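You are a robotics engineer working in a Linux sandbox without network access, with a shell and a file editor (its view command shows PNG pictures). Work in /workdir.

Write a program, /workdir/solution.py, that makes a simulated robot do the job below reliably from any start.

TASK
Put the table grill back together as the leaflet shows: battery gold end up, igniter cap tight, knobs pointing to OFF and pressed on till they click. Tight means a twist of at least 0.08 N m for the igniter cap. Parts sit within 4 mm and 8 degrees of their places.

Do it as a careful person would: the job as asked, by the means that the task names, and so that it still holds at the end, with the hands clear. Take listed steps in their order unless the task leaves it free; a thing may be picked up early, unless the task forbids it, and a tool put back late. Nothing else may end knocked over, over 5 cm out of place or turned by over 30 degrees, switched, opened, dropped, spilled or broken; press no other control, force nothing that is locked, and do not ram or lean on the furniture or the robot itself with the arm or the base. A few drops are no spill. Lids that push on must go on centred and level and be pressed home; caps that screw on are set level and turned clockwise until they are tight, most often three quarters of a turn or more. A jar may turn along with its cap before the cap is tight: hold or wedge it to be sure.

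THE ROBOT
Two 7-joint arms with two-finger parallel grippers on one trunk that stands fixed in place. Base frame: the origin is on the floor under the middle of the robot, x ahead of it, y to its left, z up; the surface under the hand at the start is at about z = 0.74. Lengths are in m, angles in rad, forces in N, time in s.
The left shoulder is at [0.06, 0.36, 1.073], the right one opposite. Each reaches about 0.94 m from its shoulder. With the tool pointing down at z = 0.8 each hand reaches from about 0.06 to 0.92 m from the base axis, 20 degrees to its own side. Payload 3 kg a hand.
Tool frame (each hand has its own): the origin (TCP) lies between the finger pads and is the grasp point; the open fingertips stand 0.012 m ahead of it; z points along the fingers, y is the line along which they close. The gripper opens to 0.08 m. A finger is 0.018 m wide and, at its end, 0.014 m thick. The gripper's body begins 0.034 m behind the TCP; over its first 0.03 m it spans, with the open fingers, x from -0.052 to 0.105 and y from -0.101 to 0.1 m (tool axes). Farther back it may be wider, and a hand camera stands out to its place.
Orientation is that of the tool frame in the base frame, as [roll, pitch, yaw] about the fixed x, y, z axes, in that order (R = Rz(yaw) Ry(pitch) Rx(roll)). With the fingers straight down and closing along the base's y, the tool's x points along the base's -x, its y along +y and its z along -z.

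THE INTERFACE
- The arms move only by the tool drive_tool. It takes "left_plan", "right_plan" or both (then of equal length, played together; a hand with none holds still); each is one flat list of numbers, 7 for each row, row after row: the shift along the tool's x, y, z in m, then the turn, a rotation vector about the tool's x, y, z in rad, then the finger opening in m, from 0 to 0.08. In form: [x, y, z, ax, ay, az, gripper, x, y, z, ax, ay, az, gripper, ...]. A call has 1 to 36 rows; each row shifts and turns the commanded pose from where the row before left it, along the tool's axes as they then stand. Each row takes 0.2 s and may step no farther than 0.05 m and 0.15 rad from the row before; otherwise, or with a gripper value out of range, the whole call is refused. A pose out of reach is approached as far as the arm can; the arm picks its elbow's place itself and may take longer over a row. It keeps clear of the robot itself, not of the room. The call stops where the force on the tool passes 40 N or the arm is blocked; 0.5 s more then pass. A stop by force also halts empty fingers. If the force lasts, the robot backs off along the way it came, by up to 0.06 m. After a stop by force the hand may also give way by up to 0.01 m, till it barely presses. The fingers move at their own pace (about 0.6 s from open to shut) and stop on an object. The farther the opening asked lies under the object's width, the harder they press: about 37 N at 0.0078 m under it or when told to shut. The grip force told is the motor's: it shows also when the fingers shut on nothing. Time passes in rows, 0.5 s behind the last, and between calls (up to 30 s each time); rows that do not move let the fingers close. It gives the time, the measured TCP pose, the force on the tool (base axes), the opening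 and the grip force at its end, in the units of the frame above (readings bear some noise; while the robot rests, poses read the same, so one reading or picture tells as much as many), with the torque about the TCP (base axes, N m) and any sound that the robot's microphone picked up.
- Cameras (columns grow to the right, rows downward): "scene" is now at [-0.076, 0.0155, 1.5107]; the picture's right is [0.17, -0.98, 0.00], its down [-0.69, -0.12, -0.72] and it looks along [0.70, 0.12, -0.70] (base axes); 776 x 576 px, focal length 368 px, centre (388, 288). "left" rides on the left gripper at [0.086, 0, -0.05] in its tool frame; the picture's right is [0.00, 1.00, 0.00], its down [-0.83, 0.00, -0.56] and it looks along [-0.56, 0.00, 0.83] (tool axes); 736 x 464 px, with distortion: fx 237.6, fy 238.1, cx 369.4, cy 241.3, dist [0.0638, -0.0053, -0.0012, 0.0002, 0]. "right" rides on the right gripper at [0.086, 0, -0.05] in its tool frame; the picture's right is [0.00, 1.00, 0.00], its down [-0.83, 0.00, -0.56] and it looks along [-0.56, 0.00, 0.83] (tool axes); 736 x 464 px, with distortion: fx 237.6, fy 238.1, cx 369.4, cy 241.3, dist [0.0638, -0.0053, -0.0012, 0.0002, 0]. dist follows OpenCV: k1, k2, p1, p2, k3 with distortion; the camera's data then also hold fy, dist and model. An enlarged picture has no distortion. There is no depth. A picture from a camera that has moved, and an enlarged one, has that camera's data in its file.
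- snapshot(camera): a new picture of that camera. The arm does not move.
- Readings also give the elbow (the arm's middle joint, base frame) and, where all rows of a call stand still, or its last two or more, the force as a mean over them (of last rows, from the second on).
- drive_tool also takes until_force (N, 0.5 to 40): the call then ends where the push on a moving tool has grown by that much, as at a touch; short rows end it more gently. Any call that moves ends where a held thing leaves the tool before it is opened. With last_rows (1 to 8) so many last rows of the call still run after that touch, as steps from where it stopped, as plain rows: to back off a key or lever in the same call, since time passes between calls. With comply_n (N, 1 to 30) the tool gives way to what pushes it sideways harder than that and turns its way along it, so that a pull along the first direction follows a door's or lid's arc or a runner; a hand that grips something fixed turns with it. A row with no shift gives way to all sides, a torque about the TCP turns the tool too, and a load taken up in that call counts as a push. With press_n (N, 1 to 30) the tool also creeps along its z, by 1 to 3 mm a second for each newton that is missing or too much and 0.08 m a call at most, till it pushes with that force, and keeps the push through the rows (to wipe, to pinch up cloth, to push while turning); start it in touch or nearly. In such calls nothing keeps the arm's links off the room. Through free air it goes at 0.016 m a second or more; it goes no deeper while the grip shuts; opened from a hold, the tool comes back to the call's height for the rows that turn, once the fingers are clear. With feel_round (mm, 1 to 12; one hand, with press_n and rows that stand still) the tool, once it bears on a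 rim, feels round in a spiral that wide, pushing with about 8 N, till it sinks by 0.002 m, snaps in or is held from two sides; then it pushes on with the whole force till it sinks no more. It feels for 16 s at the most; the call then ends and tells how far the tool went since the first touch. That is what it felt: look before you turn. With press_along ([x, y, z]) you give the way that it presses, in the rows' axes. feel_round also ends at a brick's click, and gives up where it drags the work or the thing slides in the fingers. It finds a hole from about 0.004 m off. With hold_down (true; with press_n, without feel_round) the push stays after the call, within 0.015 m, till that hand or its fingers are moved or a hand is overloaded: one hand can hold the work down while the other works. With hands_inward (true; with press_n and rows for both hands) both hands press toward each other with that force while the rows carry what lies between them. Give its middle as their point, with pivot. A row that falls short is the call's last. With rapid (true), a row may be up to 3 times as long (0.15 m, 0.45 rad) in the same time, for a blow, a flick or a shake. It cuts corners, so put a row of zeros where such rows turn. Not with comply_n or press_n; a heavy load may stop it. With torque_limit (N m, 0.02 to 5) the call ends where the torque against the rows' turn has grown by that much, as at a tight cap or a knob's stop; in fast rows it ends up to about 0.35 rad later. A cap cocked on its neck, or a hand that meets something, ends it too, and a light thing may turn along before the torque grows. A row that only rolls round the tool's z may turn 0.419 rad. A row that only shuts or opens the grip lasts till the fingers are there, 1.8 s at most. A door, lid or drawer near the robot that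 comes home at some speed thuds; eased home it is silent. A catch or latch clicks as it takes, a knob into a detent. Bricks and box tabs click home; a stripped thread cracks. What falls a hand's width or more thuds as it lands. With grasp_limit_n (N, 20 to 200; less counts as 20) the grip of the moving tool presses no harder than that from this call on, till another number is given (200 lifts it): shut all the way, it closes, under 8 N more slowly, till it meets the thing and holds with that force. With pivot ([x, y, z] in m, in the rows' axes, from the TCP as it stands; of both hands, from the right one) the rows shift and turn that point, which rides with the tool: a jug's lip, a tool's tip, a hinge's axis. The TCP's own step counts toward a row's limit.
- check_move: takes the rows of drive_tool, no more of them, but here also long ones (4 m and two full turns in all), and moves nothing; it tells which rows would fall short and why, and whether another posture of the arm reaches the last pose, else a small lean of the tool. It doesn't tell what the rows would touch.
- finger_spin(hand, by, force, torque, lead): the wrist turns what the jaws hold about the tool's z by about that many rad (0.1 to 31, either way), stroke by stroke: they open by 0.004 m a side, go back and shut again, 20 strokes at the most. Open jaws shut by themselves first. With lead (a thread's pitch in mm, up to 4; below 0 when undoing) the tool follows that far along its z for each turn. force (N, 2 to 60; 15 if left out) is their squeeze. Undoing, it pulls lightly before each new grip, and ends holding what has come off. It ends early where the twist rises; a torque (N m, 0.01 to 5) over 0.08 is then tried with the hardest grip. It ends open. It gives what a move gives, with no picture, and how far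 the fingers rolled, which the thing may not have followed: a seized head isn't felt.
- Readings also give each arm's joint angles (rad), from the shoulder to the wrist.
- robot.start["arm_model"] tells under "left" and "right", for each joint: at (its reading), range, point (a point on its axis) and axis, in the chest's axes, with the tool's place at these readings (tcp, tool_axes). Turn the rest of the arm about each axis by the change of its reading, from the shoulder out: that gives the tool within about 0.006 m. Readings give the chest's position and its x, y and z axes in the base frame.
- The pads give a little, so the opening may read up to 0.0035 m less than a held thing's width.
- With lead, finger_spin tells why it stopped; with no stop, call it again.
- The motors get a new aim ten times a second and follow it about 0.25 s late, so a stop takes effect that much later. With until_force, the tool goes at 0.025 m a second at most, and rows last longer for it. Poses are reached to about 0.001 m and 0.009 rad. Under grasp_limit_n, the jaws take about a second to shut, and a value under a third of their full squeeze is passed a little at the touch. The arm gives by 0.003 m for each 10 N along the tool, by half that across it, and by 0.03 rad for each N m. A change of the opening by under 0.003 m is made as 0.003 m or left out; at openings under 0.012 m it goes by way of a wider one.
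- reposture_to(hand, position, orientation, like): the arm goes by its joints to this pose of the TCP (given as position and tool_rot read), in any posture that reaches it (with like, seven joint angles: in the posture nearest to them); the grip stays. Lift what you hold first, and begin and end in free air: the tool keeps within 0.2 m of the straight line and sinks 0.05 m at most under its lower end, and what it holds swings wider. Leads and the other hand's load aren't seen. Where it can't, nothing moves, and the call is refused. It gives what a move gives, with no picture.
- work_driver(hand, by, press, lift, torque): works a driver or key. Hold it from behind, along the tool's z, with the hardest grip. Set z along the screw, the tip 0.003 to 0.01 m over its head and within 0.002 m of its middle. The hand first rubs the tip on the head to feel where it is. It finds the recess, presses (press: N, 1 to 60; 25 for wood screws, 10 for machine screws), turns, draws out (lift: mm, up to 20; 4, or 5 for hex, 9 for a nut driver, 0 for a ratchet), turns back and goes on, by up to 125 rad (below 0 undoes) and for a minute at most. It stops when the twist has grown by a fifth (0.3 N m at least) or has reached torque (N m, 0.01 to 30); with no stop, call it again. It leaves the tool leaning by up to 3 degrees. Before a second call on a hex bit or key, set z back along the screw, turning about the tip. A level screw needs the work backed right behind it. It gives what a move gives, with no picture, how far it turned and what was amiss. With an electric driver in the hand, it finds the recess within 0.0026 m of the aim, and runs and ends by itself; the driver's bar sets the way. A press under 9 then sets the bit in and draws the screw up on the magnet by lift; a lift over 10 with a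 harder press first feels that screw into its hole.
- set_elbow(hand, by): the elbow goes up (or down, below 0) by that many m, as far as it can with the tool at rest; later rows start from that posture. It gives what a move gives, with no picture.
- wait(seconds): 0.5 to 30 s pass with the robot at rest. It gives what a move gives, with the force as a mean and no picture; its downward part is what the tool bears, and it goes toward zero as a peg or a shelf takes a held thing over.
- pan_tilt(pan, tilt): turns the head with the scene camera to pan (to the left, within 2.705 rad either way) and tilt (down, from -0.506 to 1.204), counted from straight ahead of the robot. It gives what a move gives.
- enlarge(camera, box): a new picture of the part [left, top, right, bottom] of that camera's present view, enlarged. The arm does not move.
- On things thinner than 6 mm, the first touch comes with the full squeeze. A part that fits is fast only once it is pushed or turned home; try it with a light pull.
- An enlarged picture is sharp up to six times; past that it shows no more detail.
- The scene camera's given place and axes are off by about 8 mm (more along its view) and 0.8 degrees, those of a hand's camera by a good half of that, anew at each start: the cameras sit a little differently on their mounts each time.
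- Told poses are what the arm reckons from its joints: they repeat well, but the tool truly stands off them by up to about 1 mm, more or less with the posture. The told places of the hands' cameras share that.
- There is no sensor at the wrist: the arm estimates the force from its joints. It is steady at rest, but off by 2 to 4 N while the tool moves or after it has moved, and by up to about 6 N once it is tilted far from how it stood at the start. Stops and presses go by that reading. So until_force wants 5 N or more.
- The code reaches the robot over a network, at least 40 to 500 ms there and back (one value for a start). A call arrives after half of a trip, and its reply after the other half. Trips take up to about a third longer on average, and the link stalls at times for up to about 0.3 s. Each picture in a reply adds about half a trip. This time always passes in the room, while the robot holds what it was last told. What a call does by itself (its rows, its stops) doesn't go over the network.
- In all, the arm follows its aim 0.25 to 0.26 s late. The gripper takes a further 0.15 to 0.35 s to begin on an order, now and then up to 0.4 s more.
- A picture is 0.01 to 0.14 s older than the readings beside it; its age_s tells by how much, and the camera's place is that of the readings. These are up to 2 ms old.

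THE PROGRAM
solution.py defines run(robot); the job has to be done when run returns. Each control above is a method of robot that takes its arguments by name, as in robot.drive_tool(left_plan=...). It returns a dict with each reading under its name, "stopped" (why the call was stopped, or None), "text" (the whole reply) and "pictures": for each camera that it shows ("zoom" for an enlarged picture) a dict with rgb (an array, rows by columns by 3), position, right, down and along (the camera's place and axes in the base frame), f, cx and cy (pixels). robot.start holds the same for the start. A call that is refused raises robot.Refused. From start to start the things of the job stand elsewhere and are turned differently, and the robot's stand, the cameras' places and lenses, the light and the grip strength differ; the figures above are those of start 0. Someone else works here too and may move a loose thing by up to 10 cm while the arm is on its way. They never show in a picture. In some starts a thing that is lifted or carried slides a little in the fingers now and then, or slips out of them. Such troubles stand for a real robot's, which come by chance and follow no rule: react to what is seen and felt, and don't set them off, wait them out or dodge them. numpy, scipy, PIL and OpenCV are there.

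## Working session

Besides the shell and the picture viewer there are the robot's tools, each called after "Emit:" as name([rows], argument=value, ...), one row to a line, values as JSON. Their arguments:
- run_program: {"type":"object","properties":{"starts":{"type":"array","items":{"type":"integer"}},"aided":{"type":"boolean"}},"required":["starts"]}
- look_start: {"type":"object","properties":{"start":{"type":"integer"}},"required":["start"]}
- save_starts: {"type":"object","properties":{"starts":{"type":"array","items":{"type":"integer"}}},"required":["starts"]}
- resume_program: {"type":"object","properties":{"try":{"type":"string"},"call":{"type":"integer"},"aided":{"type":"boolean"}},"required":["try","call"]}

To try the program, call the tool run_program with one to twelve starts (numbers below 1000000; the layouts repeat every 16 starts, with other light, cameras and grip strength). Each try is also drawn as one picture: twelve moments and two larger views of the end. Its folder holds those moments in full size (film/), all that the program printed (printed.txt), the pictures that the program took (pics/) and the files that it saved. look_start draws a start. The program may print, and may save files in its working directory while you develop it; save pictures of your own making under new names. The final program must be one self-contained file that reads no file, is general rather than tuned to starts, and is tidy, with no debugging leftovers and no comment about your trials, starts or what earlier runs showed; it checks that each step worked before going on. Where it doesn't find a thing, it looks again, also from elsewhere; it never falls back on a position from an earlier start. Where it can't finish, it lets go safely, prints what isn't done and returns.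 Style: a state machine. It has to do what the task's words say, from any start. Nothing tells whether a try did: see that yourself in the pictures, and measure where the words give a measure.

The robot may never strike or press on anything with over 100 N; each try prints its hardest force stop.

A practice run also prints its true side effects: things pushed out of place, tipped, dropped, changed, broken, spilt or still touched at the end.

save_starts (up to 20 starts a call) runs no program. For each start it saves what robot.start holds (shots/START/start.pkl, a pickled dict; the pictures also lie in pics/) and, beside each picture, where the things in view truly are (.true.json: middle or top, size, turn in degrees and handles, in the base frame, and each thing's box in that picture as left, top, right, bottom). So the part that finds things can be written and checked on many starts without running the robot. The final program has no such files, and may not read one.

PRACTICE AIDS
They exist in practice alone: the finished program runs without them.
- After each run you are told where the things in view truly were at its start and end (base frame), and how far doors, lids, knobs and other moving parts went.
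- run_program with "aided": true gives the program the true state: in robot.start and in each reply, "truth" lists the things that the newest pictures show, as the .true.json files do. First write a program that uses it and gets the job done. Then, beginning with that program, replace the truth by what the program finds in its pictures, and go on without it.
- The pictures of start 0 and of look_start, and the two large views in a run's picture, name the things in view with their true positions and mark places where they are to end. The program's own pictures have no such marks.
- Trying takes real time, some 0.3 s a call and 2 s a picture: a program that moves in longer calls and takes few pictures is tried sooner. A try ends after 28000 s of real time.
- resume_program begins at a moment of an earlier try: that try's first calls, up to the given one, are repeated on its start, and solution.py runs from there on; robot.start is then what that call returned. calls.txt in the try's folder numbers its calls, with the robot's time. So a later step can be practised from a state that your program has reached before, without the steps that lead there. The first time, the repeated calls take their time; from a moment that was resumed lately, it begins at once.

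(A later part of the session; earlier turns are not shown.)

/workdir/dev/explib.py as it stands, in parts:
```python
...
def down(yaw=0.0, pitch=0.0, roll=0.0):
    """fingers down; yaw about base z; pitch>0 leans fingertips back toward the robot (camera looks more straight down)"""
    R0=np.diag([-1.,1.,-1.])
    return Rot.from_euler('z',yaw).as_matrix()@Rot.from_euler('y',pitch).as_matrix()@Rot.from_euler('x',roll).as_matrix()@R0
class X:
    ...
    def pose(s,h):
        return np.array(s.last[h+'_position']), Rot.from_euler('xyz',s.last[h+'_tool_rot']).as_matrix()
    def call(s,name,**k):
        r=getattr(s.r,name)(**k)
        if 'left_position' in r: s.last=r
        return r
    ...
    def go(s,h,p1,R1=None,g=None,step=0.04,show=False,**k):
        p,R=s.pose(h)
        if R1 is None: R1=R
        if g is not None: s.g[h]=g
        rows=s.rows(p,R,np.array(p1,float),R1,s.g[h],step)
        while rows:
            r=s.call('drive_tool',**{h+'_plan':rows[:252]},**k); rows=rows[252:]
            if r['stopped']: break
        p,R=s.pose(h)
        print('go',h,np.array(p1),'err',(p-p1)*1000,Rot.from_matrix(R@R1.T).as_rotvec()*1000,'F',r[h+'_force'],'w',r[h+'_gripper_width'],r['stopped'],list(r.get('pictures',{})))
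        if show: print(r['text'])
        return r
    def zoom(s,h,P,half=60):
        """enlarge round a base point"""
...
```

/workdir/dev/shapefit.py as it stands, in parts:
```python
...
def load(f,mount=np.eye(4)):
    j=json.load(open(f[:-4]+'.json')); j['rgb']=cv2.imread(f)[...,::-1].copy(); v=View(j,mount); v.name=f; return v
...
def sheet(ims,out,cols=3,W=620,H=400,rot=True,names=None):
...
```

View /workdir/pics/t.png

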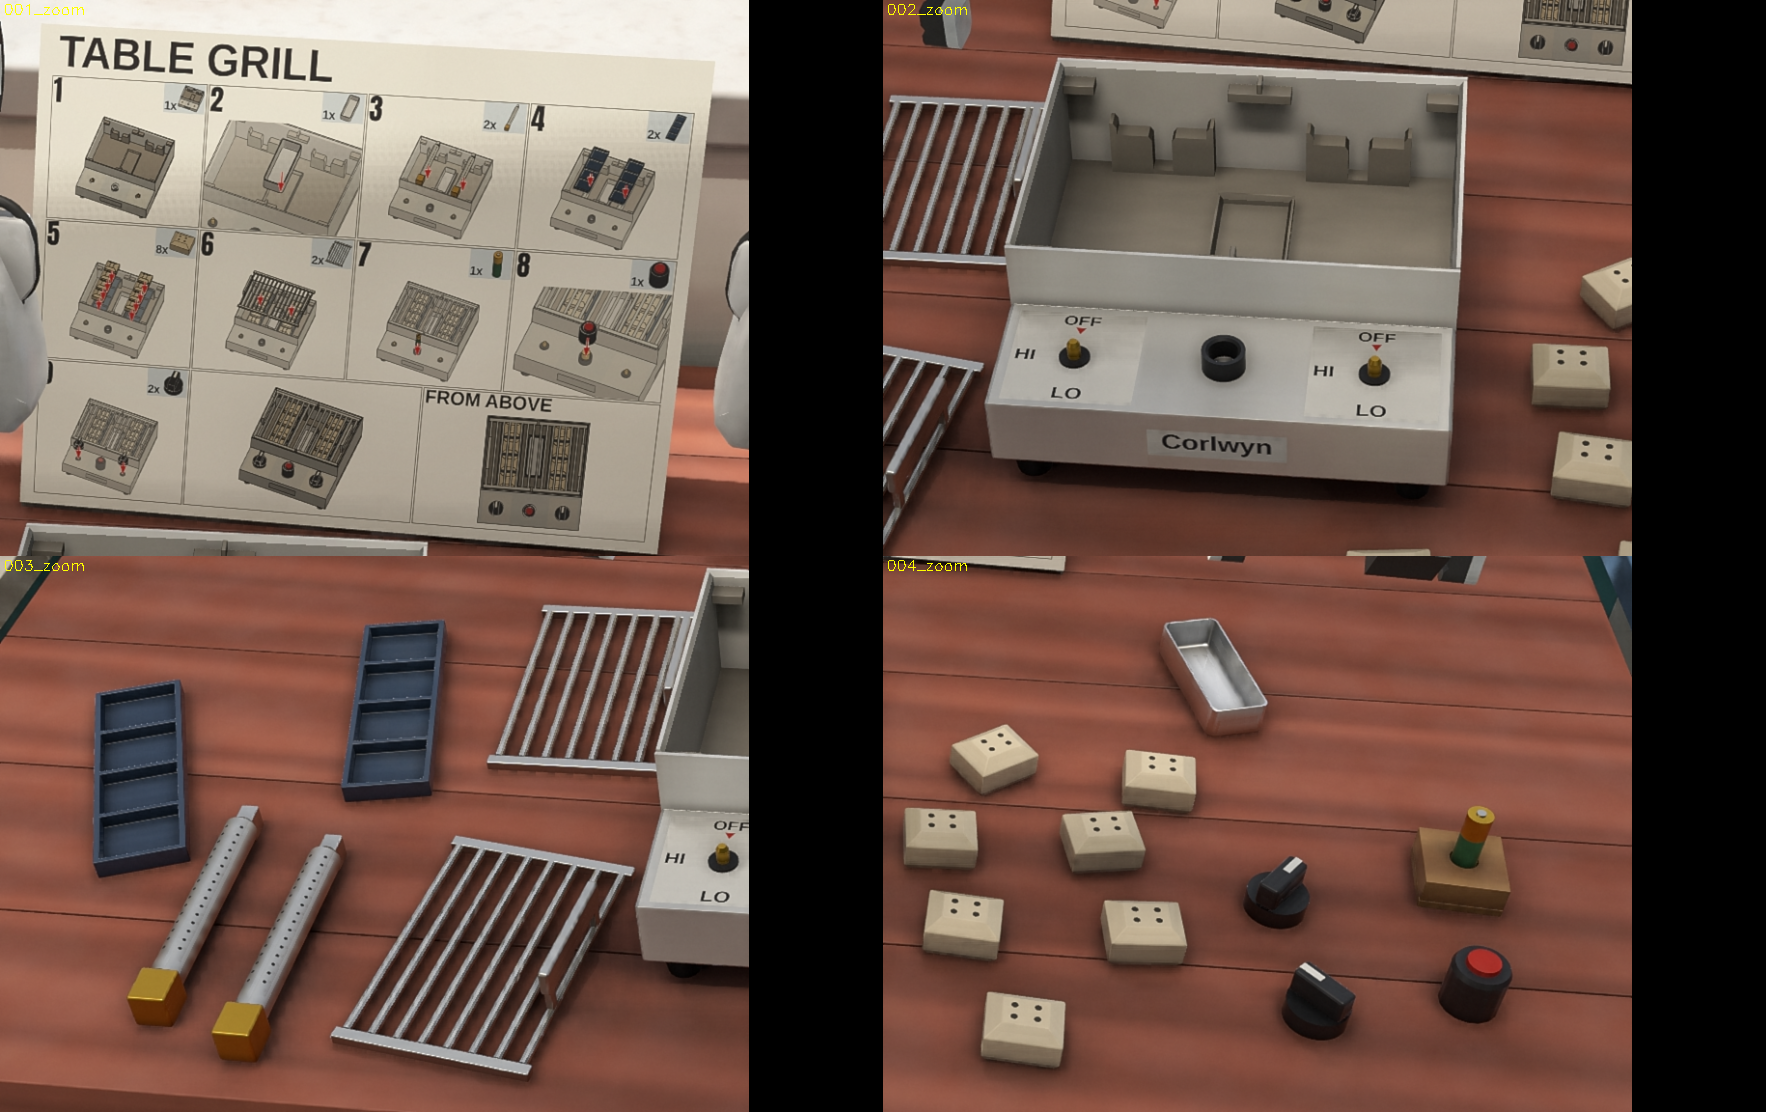

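View /workdir/pics/t2.png

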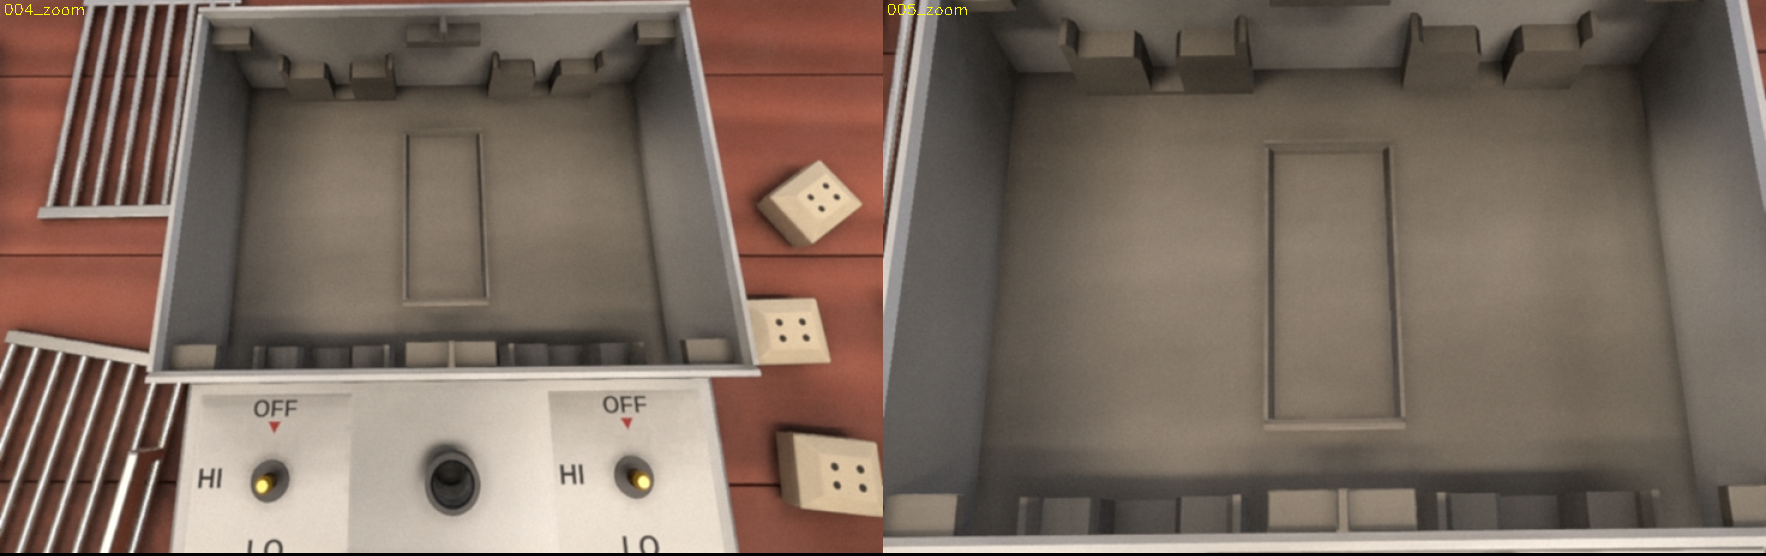

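View /workdir/pics/all0.png

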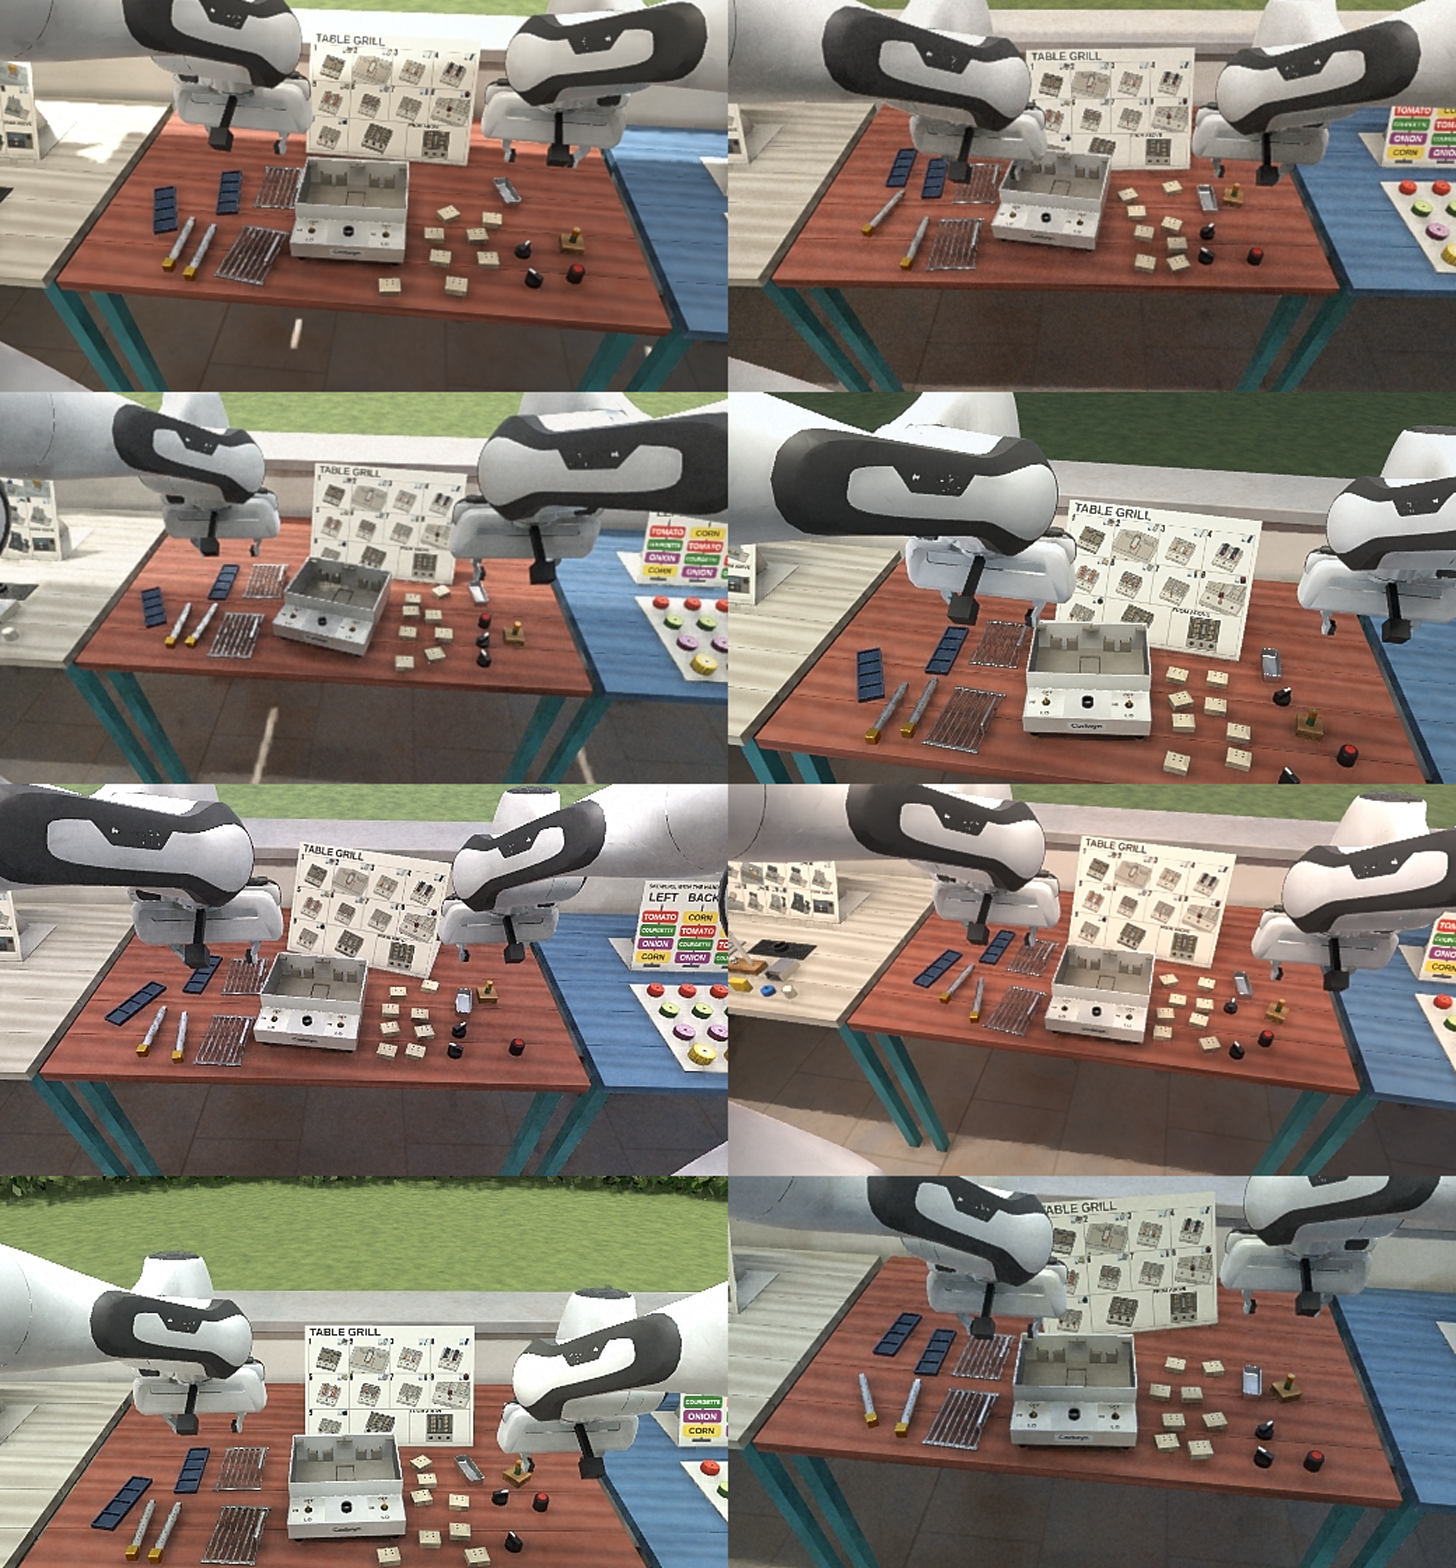

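View /workdir/pics/all1.png

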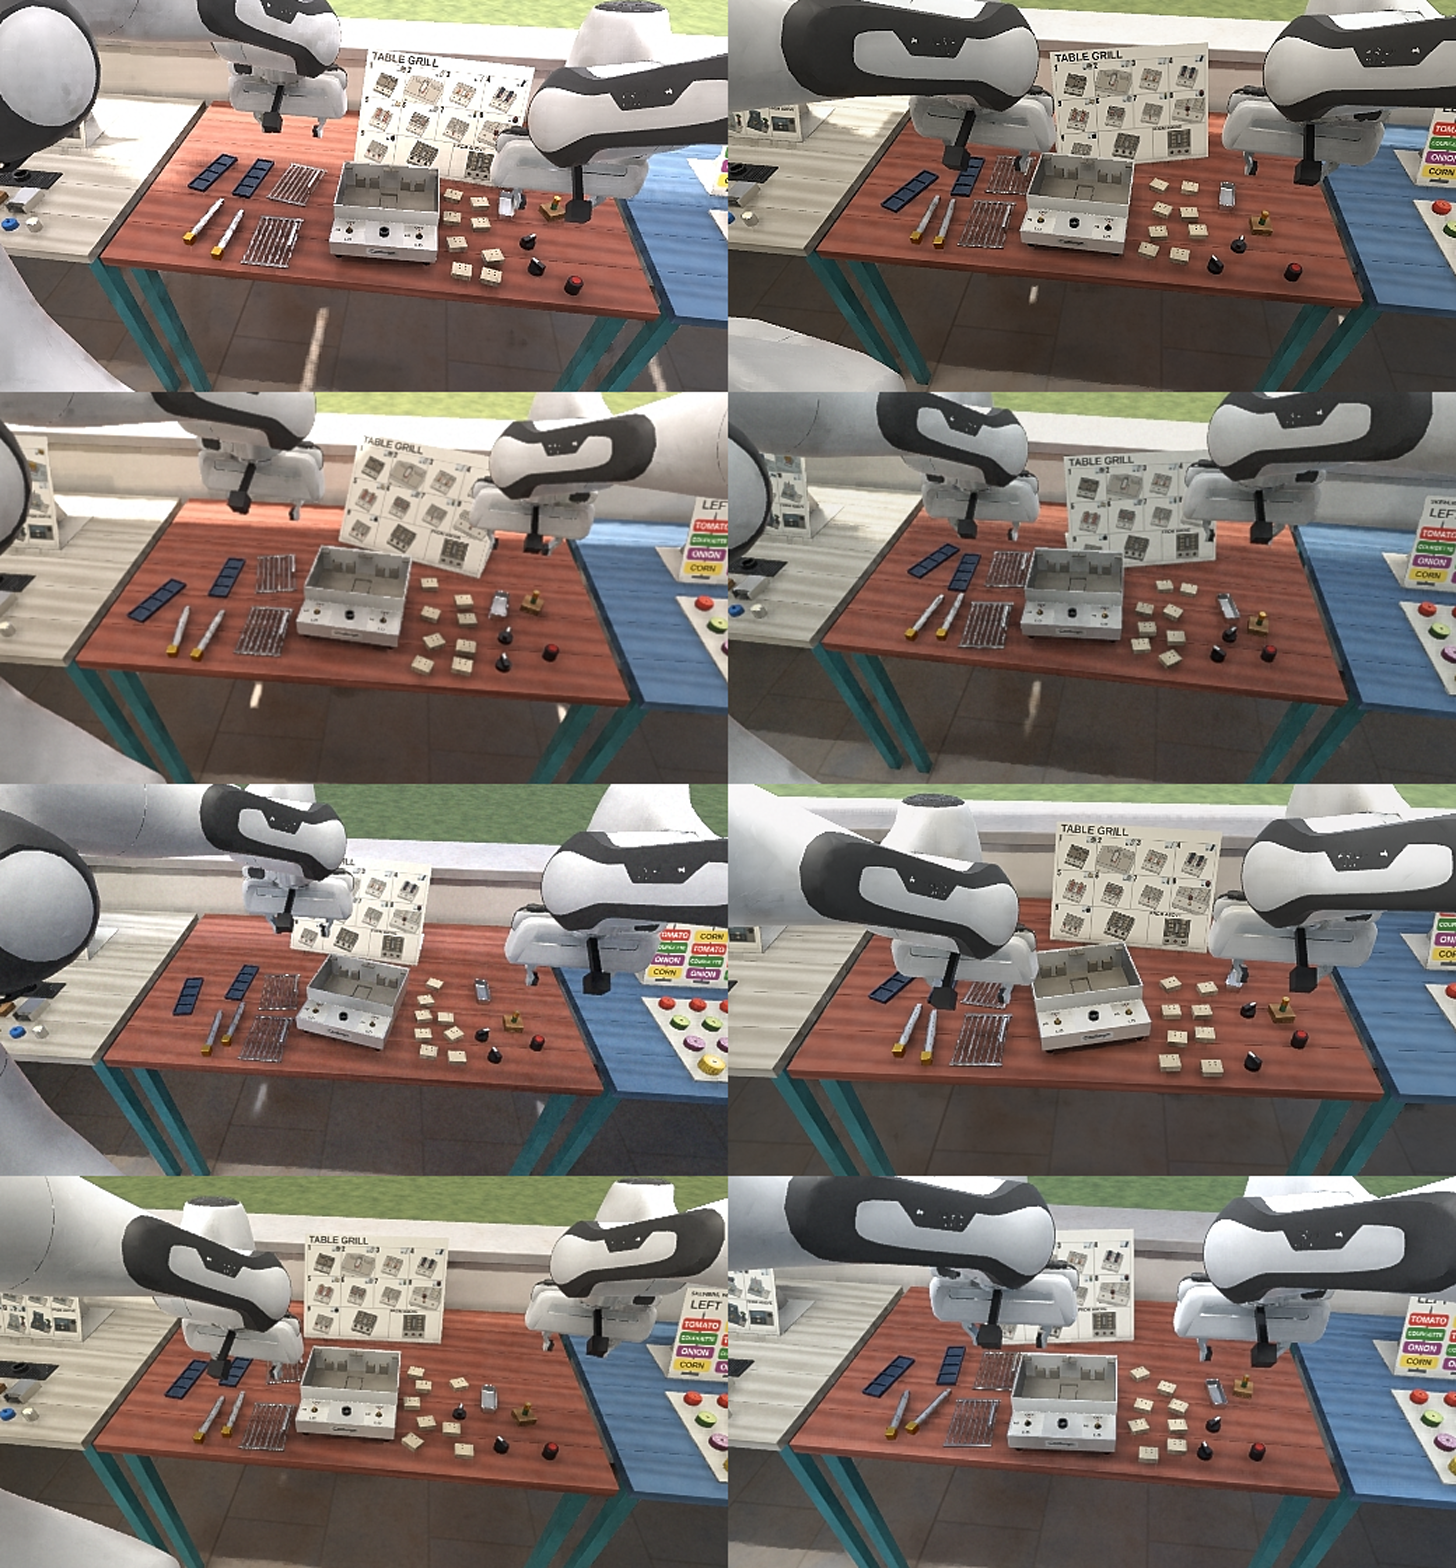

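```bash
cd /workdir; cat > /tmp/a.py <<'E'
exec(open('/workdir/dev/shapefit.py').read())
import pickle
S=pickle.load(open('runs/007_start0/shots.pkl','rb'))
print([(i,p['tag'],p['hand']) for i,p in enumerate(S)])
sel=[i for i,p in enumerate(S) if p['tag'] in('fingers','leaflet')]+[11,13,17,19,22,24,7]
sheet([S[i]['rgb'][...,::-1] for i in sel],'pics/t.png',4,480,310,names=[f"{i} {S[i]['tag']}" for i in sel])
print(S[0].keys())
E
python3 /tmp/a.py
```

```text
[(0, 'grill', 'right'), (1, 'grill', 'right'), (2, 'grill', 'right'), (3, 'grill', 'right'), (4, 'grill', 'right'), (5, 'grill', 'right'), (6, 'briquette', 'right'), (7, 'briquette', 'right'), (8, 'briquette', 'right'), (9, 'briquette', 'right'), (10, 'briquette', 'right'), (11, 'knob', 'right'), (12, 'knob', 'right'), (13, 'knob', 'right'), (14, 'knob', 'right'), (15, 'knob', 'right'), (16, 'cap', 'right'), (17, 'cap', 'right'), (18, 'cap', 'right'), (19, 'cap', 'right'), (20, 'cap', 'right'), (21, 'battery', 'right'), (22, 'battery', 'right'), (23, 'battery', 'right'), (24, 'battery', 'right'), (25, 'battery', 'right'), (26, 'fingers', 'right'), (27, 'fingers', 'right'), (28, 'fingers', 'right'), (29, 'leaflet', 'right'), (30, 'leaflet', 'right'), (31, 'leaflet', 'left'), (32, 'fingers', 'left'), (33, 'fingers', 'left'), (34, 'fingers', 'left')]
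dict_keys(['position', 'right', 'down', 'along', 'f', 'cx', 'cy', 'age_s', 'rgb', 'tag', 'hand', 'tool', 'w'])
```

View /workdir/pics/t.png

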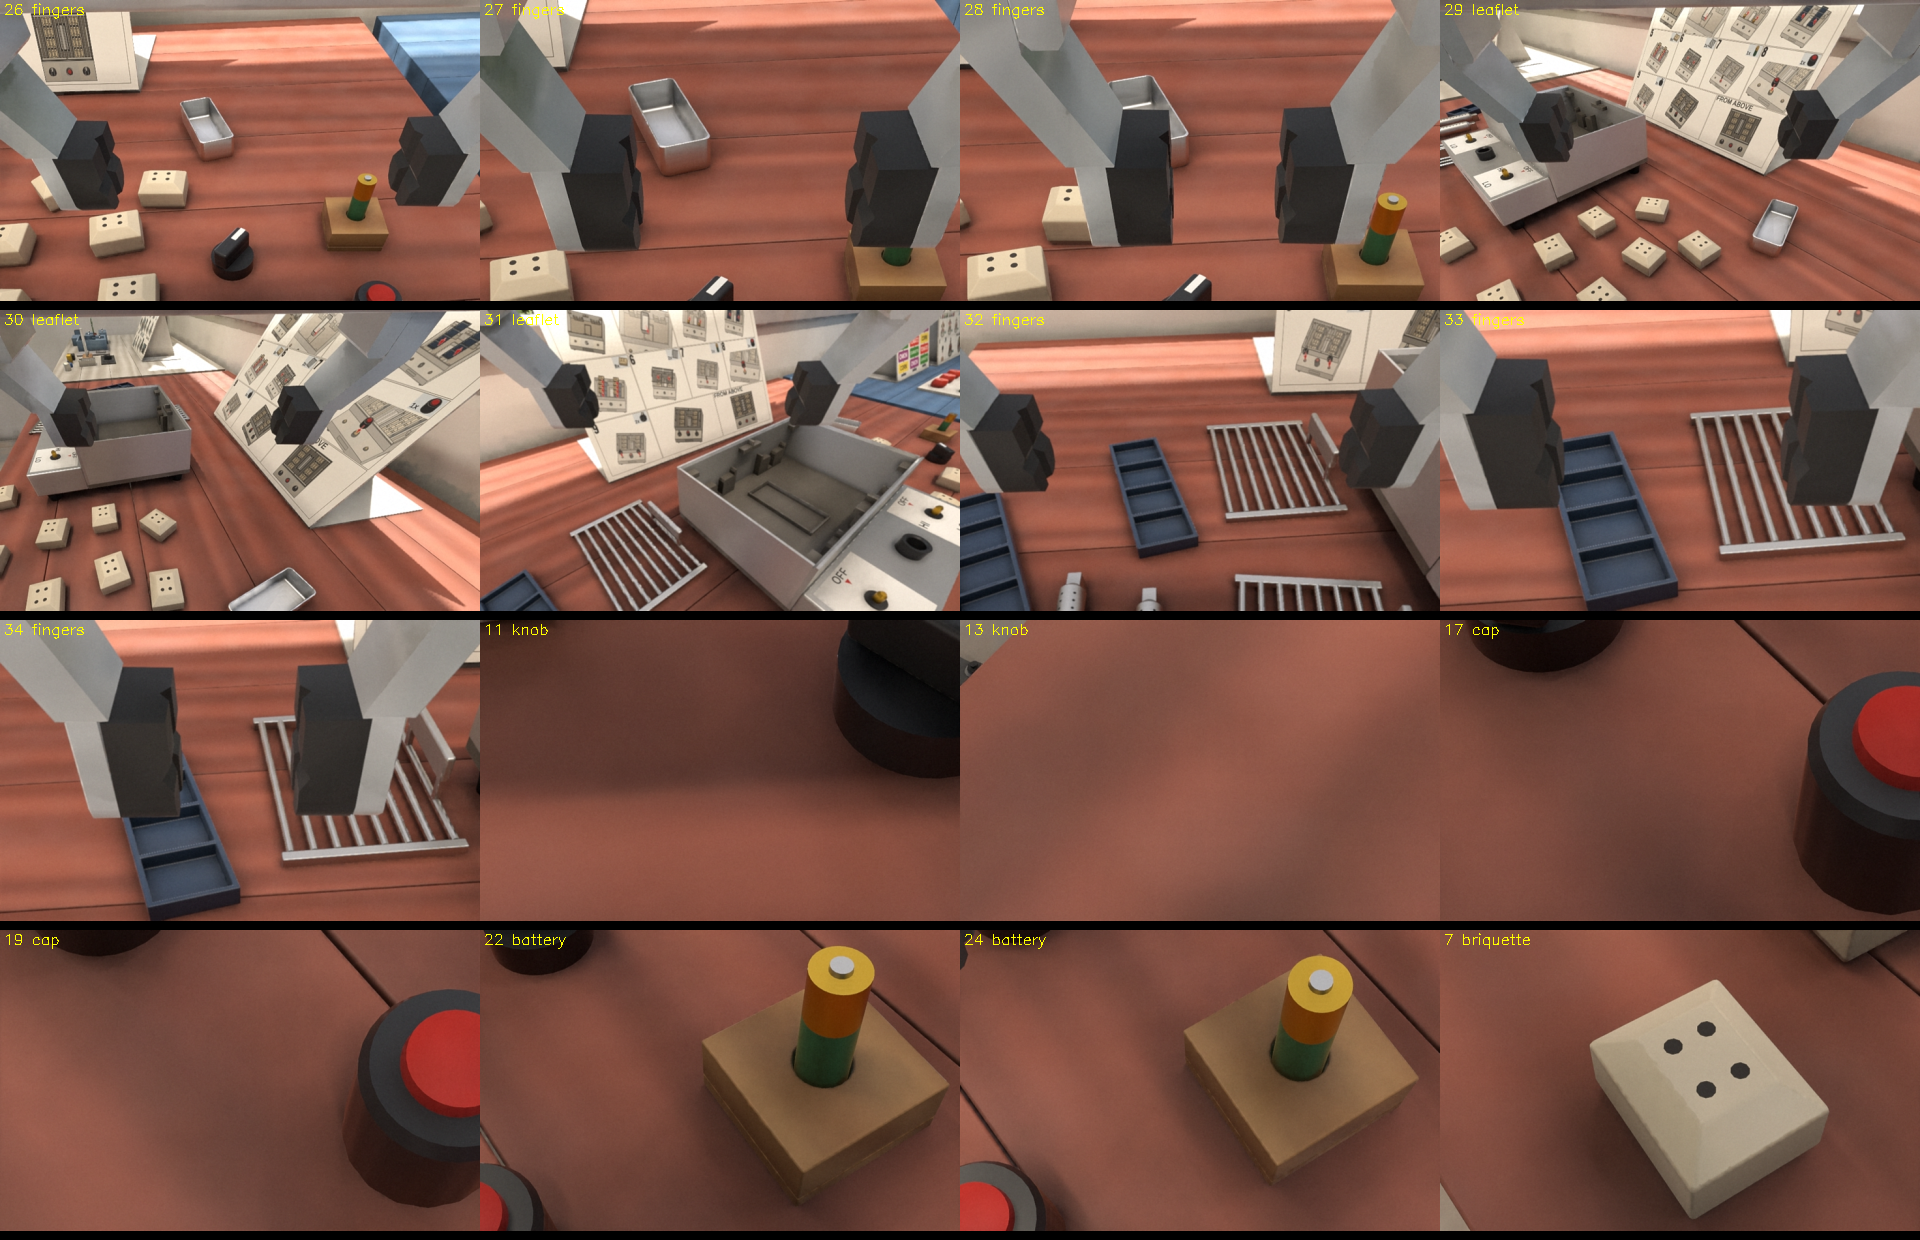

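```bash
cd /workdir; cat > /tmp/a.py <<'E'
import pickle,json,numpy as np
np.set_printoptions(precision=4,suppress=True,linewidth=200)
s=pickle.load(open('shots/0/start.pkl','rb'))
print([k for k in s])
print(json.dumps(s['arm_model']['left'],default=lambda a:np.round(a,4).tolist()))
print(open('shots/0/pics/000_scene.true.json').read()[:900])
for k in range(16):
    s=pickle.load(open(f'shots/{k}/start.pkl','rb'))
    c=s['pictures']['scene']
    print(k,s['left_position'],s['right_position'],s['head pan, tilt'],np.round(c['position'],3),round(c['f'],1), s['chest position'])
E
python3 /tmp/a.py
```

```text
['stopped', 'text', 'time', 'left_position', 'left_tool_rot', 'left_force', 'left_torque', 'left_gripper_width', 'left_gripper_force', 'left_joint angles', 'left_elbow', 'right_position', 'right_tool_rot', 'right_force', 'right_torque', 'right_gripper_width', 'right_gripper_force', 'right_joint angles', 'right_elbow', 'chest position', 'chest axes', 'head pan, tilt', 'pictures', 'arm_model']
{"at": [0.04887, -0.14294, 0.06109, 2.22844, 0.0103, 1.05558, 0.1042], "range": [[-2.86234, 2.86234], [-1.72788, 1.72788], [-2.86234, 2.86234], [0.10472, 3.03687], [-2.86234, 2.86234], [-0.57596, 3.12414], [-3.64774, 2.07694]], "point": [[0.06, 0.36, 0.0], [0.06, 0.36, 0.0], [0.015, 0.3622, 0.3128], [0.0962, 0.3532, 0.3245], [0.4689, 0.3133, 0.2072], [0.4689, 0.3133, 0.2072], [0.5564, 0.3041, 0.1002]], "axis": [[0.0, 0.0, -1.0], [0.0488, 0.9988, 0.0], [0.1423, -0.007, -0.9898], [0.1091, 0.994, 0.0087], [-0.8656, 0.0907, 0.4925], [0.1041, 0.9946, -0.0003], [-0.0002, 0.0003, 1.0]], "slides": [false, false, false, false, false, false, false], "tcp": [0.5565, 0.3041, 0.0002], "tool_axes": [[-1.0, 0.0, -0.0002], [0.0, 1.0, -0.0003], [0.0002, -0.0003, -1.0]]}
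{"time_s": 0.0, "things": [{"name": "table grill", "centre": [0.749, 0.182, 0.788], "size": [0.232, 0.244, 0.097], "yaw": -85.0, "tilt": 0, "foot_top_z": [0.74, 0.837], "box": [337, 232, 422, 310]}, {"name": "grease cup", "centre": [0.914, -0.157, 0.751], "size": [0.036, 0.09, 0.022], "yaw": -71.0, "tilt": 0, "foot_top_z": [0.74, 0.762], "box": [481, 247, 502, 269]}, {"name": "burner tube", "centre": [0.612, 0.481, 0.75], "size": [0.02, 0.157, 0.021], "yaw": -87.0, "tilt": 0, "foot_top_z": [0.74, 0.761], "box": [261, 280, 285, 321]}, {"name": "briquette tray", "centre": [0.814, 0.496, 0.746], "size": [0.05, 0.157, 0.012], "yaw": -74.0, "tilt": 0, "foot_top_z": [0.74, 0.752], "box": [284, 241, 303, 274]}, {"name": "cooking grate", "centre": [0.627, 0.375, 0.757], "size": [0.108, 0.157, 0.034], "yaw": -95.0, "tilt": 0, "foot_top_z": [0.74, 0.774], "box": [282, 280, 337, 325]}, {"name": "ce
0 [0.5564, 0.304, 1.0732] [0.6275, -0.1481, 1.0502] [0.175, 0.773] [-0.076  0.016  1.511] 368.5 [0.0, 0.0001, 1.073]
1 [0.504, 0.2516, 1.0488] [0.582, -0.1758, 1.0207] [0.11, 0.805] [-0.077  0.01   1.508] 329.4 [-0.0, 0.0, 1.0731]
2 [0.6316, 0.2367, 1.0421] [0.4573, -0.242, 1.1137] [-0.017, 0.759] [-0.074 -0.001  1.512] 309.7 [-0.0, 0.0003, 1.073]
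3 [0.4795, 0.2245, 1.1176] [0.6313, -0.2661, 1.0495] [0.175, 0.63] [-0.07   0.017  1.524] 399.1 [-0.0, -0.0001, 1.0731]
4 [0.5061, 0.1655, 1.1005] [0.5957, -0.2963, 1.0201] [-0.063, 0.763] [-0.074 -0.006  1.512] 317.1 [-0.0001, 0.0001, 1.0727]
5 [0.5162, 0.2466, 1.076] [0.5333, -0.2722, 1.0383] [0.143, 0.796] [-0.077  0.012  1.509] 305.4 [-0.0, -0.0002, 1.0729]
6 [0.6568, 0.2187, 1.0413] [0.5678, -0.3442, 1.0128] [-0.054, 0.574] [-0.066 -0.005  1.53 ] 372.5 [0.0001, 0.0001, 1.0731]
7 [0.5952, 0.1824, 1.0128] [0.6385, -0.2429, 1.0507] [0.073, 0.771] [-0.075  0.007  1.511] 382.4 [0.0001, 0.0001, 1.0729]
8 [0.6301, 0.2549, 1.0523] [0.4923, -0.1867, 1.0466] [0.143, 0.792] [-0.076  0.013  1.509] 328.3 [-0.0002, 0.0, 1.073]
9 [0.4356, 0.2771, 1.0989] [0.5104, -0.1559, 1.0916] [0.204, 0.801] [-0.078  0.018  1.508] 323.6 [-0.0, 0.0001, 1.073]
10 [0.5748, 0.3099, 1.1012] [0.6702, -0.132, 1.0286] [0.211, 0.787] [-0.077  0.019  1.509] 324.9 [0.0001, 0.0001, 1.0729]
11 [0.6179, 0.2438, 1.0472] [0.5644, -0.1994, 1.1022] [0.066, 0.777] [-0.075  0.006  1.51 ] 313.0 [-0.0001, -0.0001, 1.0731]
12 [0.617, 0.2157, 1.0849] [0.4847, -0.2408, 1.1067] [0.124, 0.759] [-0.075  0.011  1.512] 294.3 [-0.0, 0.0001, 1.0731]
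13 [0.4876, 0.2489, 1.0315] [0.5095, -0.1872, 1.0844] [0.11, 0.749] [-0.074  0.01   1.513] 361.5 [0.0, -0.0001, 1.073]
14 [0.4862, 0.3398, 1.0283] [0.66, -0.23, 1.0394] [0.216, 0.768] [-0.076  0.019  1.511] 312.1 [0.0, -0.0, 1.0729]
15 [0.4931, 0.1468, 1.1143] [0.4916, -0.1939, 1.1054] [0.068, 0.763] [-0.074  0.006  1.512] 328.9 [0.0001, -0.0, 1.0729]
```

```bash
cd /workdir; cat > dev/e6.py <<'E'
def run(robot):
    import json
    x=X(robot)
    T=[t for t in (robot.start['truth']['things'] if isinstance(robot.start['truth'],dict) else robot.start['truth']) if t['name']=='table grill'][0]
    G=np.array(T['centre'][:2]+[0.74]); Rg=Rot.from_euler('z',math.radians(T['yaw']+90)).as_matrix()
    def g(a,b,c): return G+np.array([a,b,c])
    log=[]
    def keep(tag,h,r):
        p=r['pictures']['zoom']; d={k:np.array(v).tolist() for k,v in p.items() if k!='rgb'}
        d.update(tag=tag,hand=h,jpg=cv2.imencode('.jpg',np.array(p['rgb'])[...,::-1],[cv2.IMWRITE_JPEG_QUALITY,98,cv2.IMWRITE_JPEG_SAMPLING_FACTOR,cv2.IMWRITE_JPEG_SAMPLING_FACTOR_444])[1])
        if h!='scene': d.update(tool=x.pose(h),w=x.last[h+'_gripper_width'])
        log.append(d)
    x.go('left',[0.45,0.52,1.15],down()); x.go('right',[0.45,-0.52,1.15],down())
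    c=robot.start['pictures']['scene']
    def boxof(P):
        d=np.array(P)-c['position']; u=c['cx']+c['f']*(d@c['right'])/(d@c['along']); v=c['cy']+c['f']*(d@c['down'])/(d@c['along'])
        return [int(max(0,u.min())),int(max(0,v.min())),int(min(776,u.max())),int(min(576,v.max()))]
    keep('wide','scene',robot.enlarge(camera='scene',box=boxof([[a,b,z] for a,z in((0.5,0.74),(1.15,1.05)) for b in(-0.6,0.85)])))
    for y in (-0.34,-0.03,0.28,0.59):
        keep('tile','scene',robot.enlarge(camera='scene',box=boxof([[0.5,y,0.74],[1.02,y,0.78],[0.75,y-0.24,0.74],[0.75,y+0.24,0.74]])))
    def shot(tag,h,box=[0,0,736,464]):
        x.call('wait',seconds=0.5); keep(tag,h,robot.enlarge(camera=h,box=box))
    for h,s in (('left',1),('right',-1)):
        sh=np.array([0.06,0.36*s,0]); p=g(-0.07,0.0,0.18); d=(p-sh)[:2]; n=np.linalg.norm(d); p[:2]=sh[:2]+d*min(1,0.76/n)
        for yaw,pitch in [(0.7,0),(-0.2,-0.35),(-0.2,0),(-1.3,0),(-2.7,0)]:
            x.go(h,p,down(yaw*s,pitch)); shot('grill',h)
            if (yaw,pitch)==(-0.2,0): shot('fingers',h,[190,250,550,464])
        if h=='right' and abs(G[0]-0.749)+abs(G[1]-0.182)<0.003:
            for tag,P in (('knob',[0.646,-0.2035,0.755]),('cap',[0.669,-0.286,0.755])):
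                for yaw,pitch in [(2.2,0),(1.0,0.4),(0,0),(-1,0),(-0.7,-0.3)]:
                    x.go(h,np.array(P)+[0,0,0.08],down(yaw,pitch)); x.call('wait',seconds=0.5); keep(tag,h,x.zoom(h,P,75))
        x.go(h,[0.6,0.4*s,1.0],down(),g=0.02); shot('fingers',h,[260,290,480,430])
    pickle.dump(dict(log=log,start={k:v for k,v in robot.start.items() if k!='pictures'},cams={k:{a:b for a,b in v.items() if a!='rgb'} for k,v in robot.start['pictures'].items()}),open('shots.pkl','wb'))
    print([(d['tag'],cv2.imdecode(d['jpg'],1).shape[:2],round(d['f']),d['cx'],d['cy']) for d in log[:9]])
E
sed -i "s/^        print('go',h/        if r['stopped'] or np.abs(p-p1).max()>0.003: print('go',h/" dev/explib.py; cat dev/explib.py dev/e6.py > solution.py
```

```text
(no output)
```

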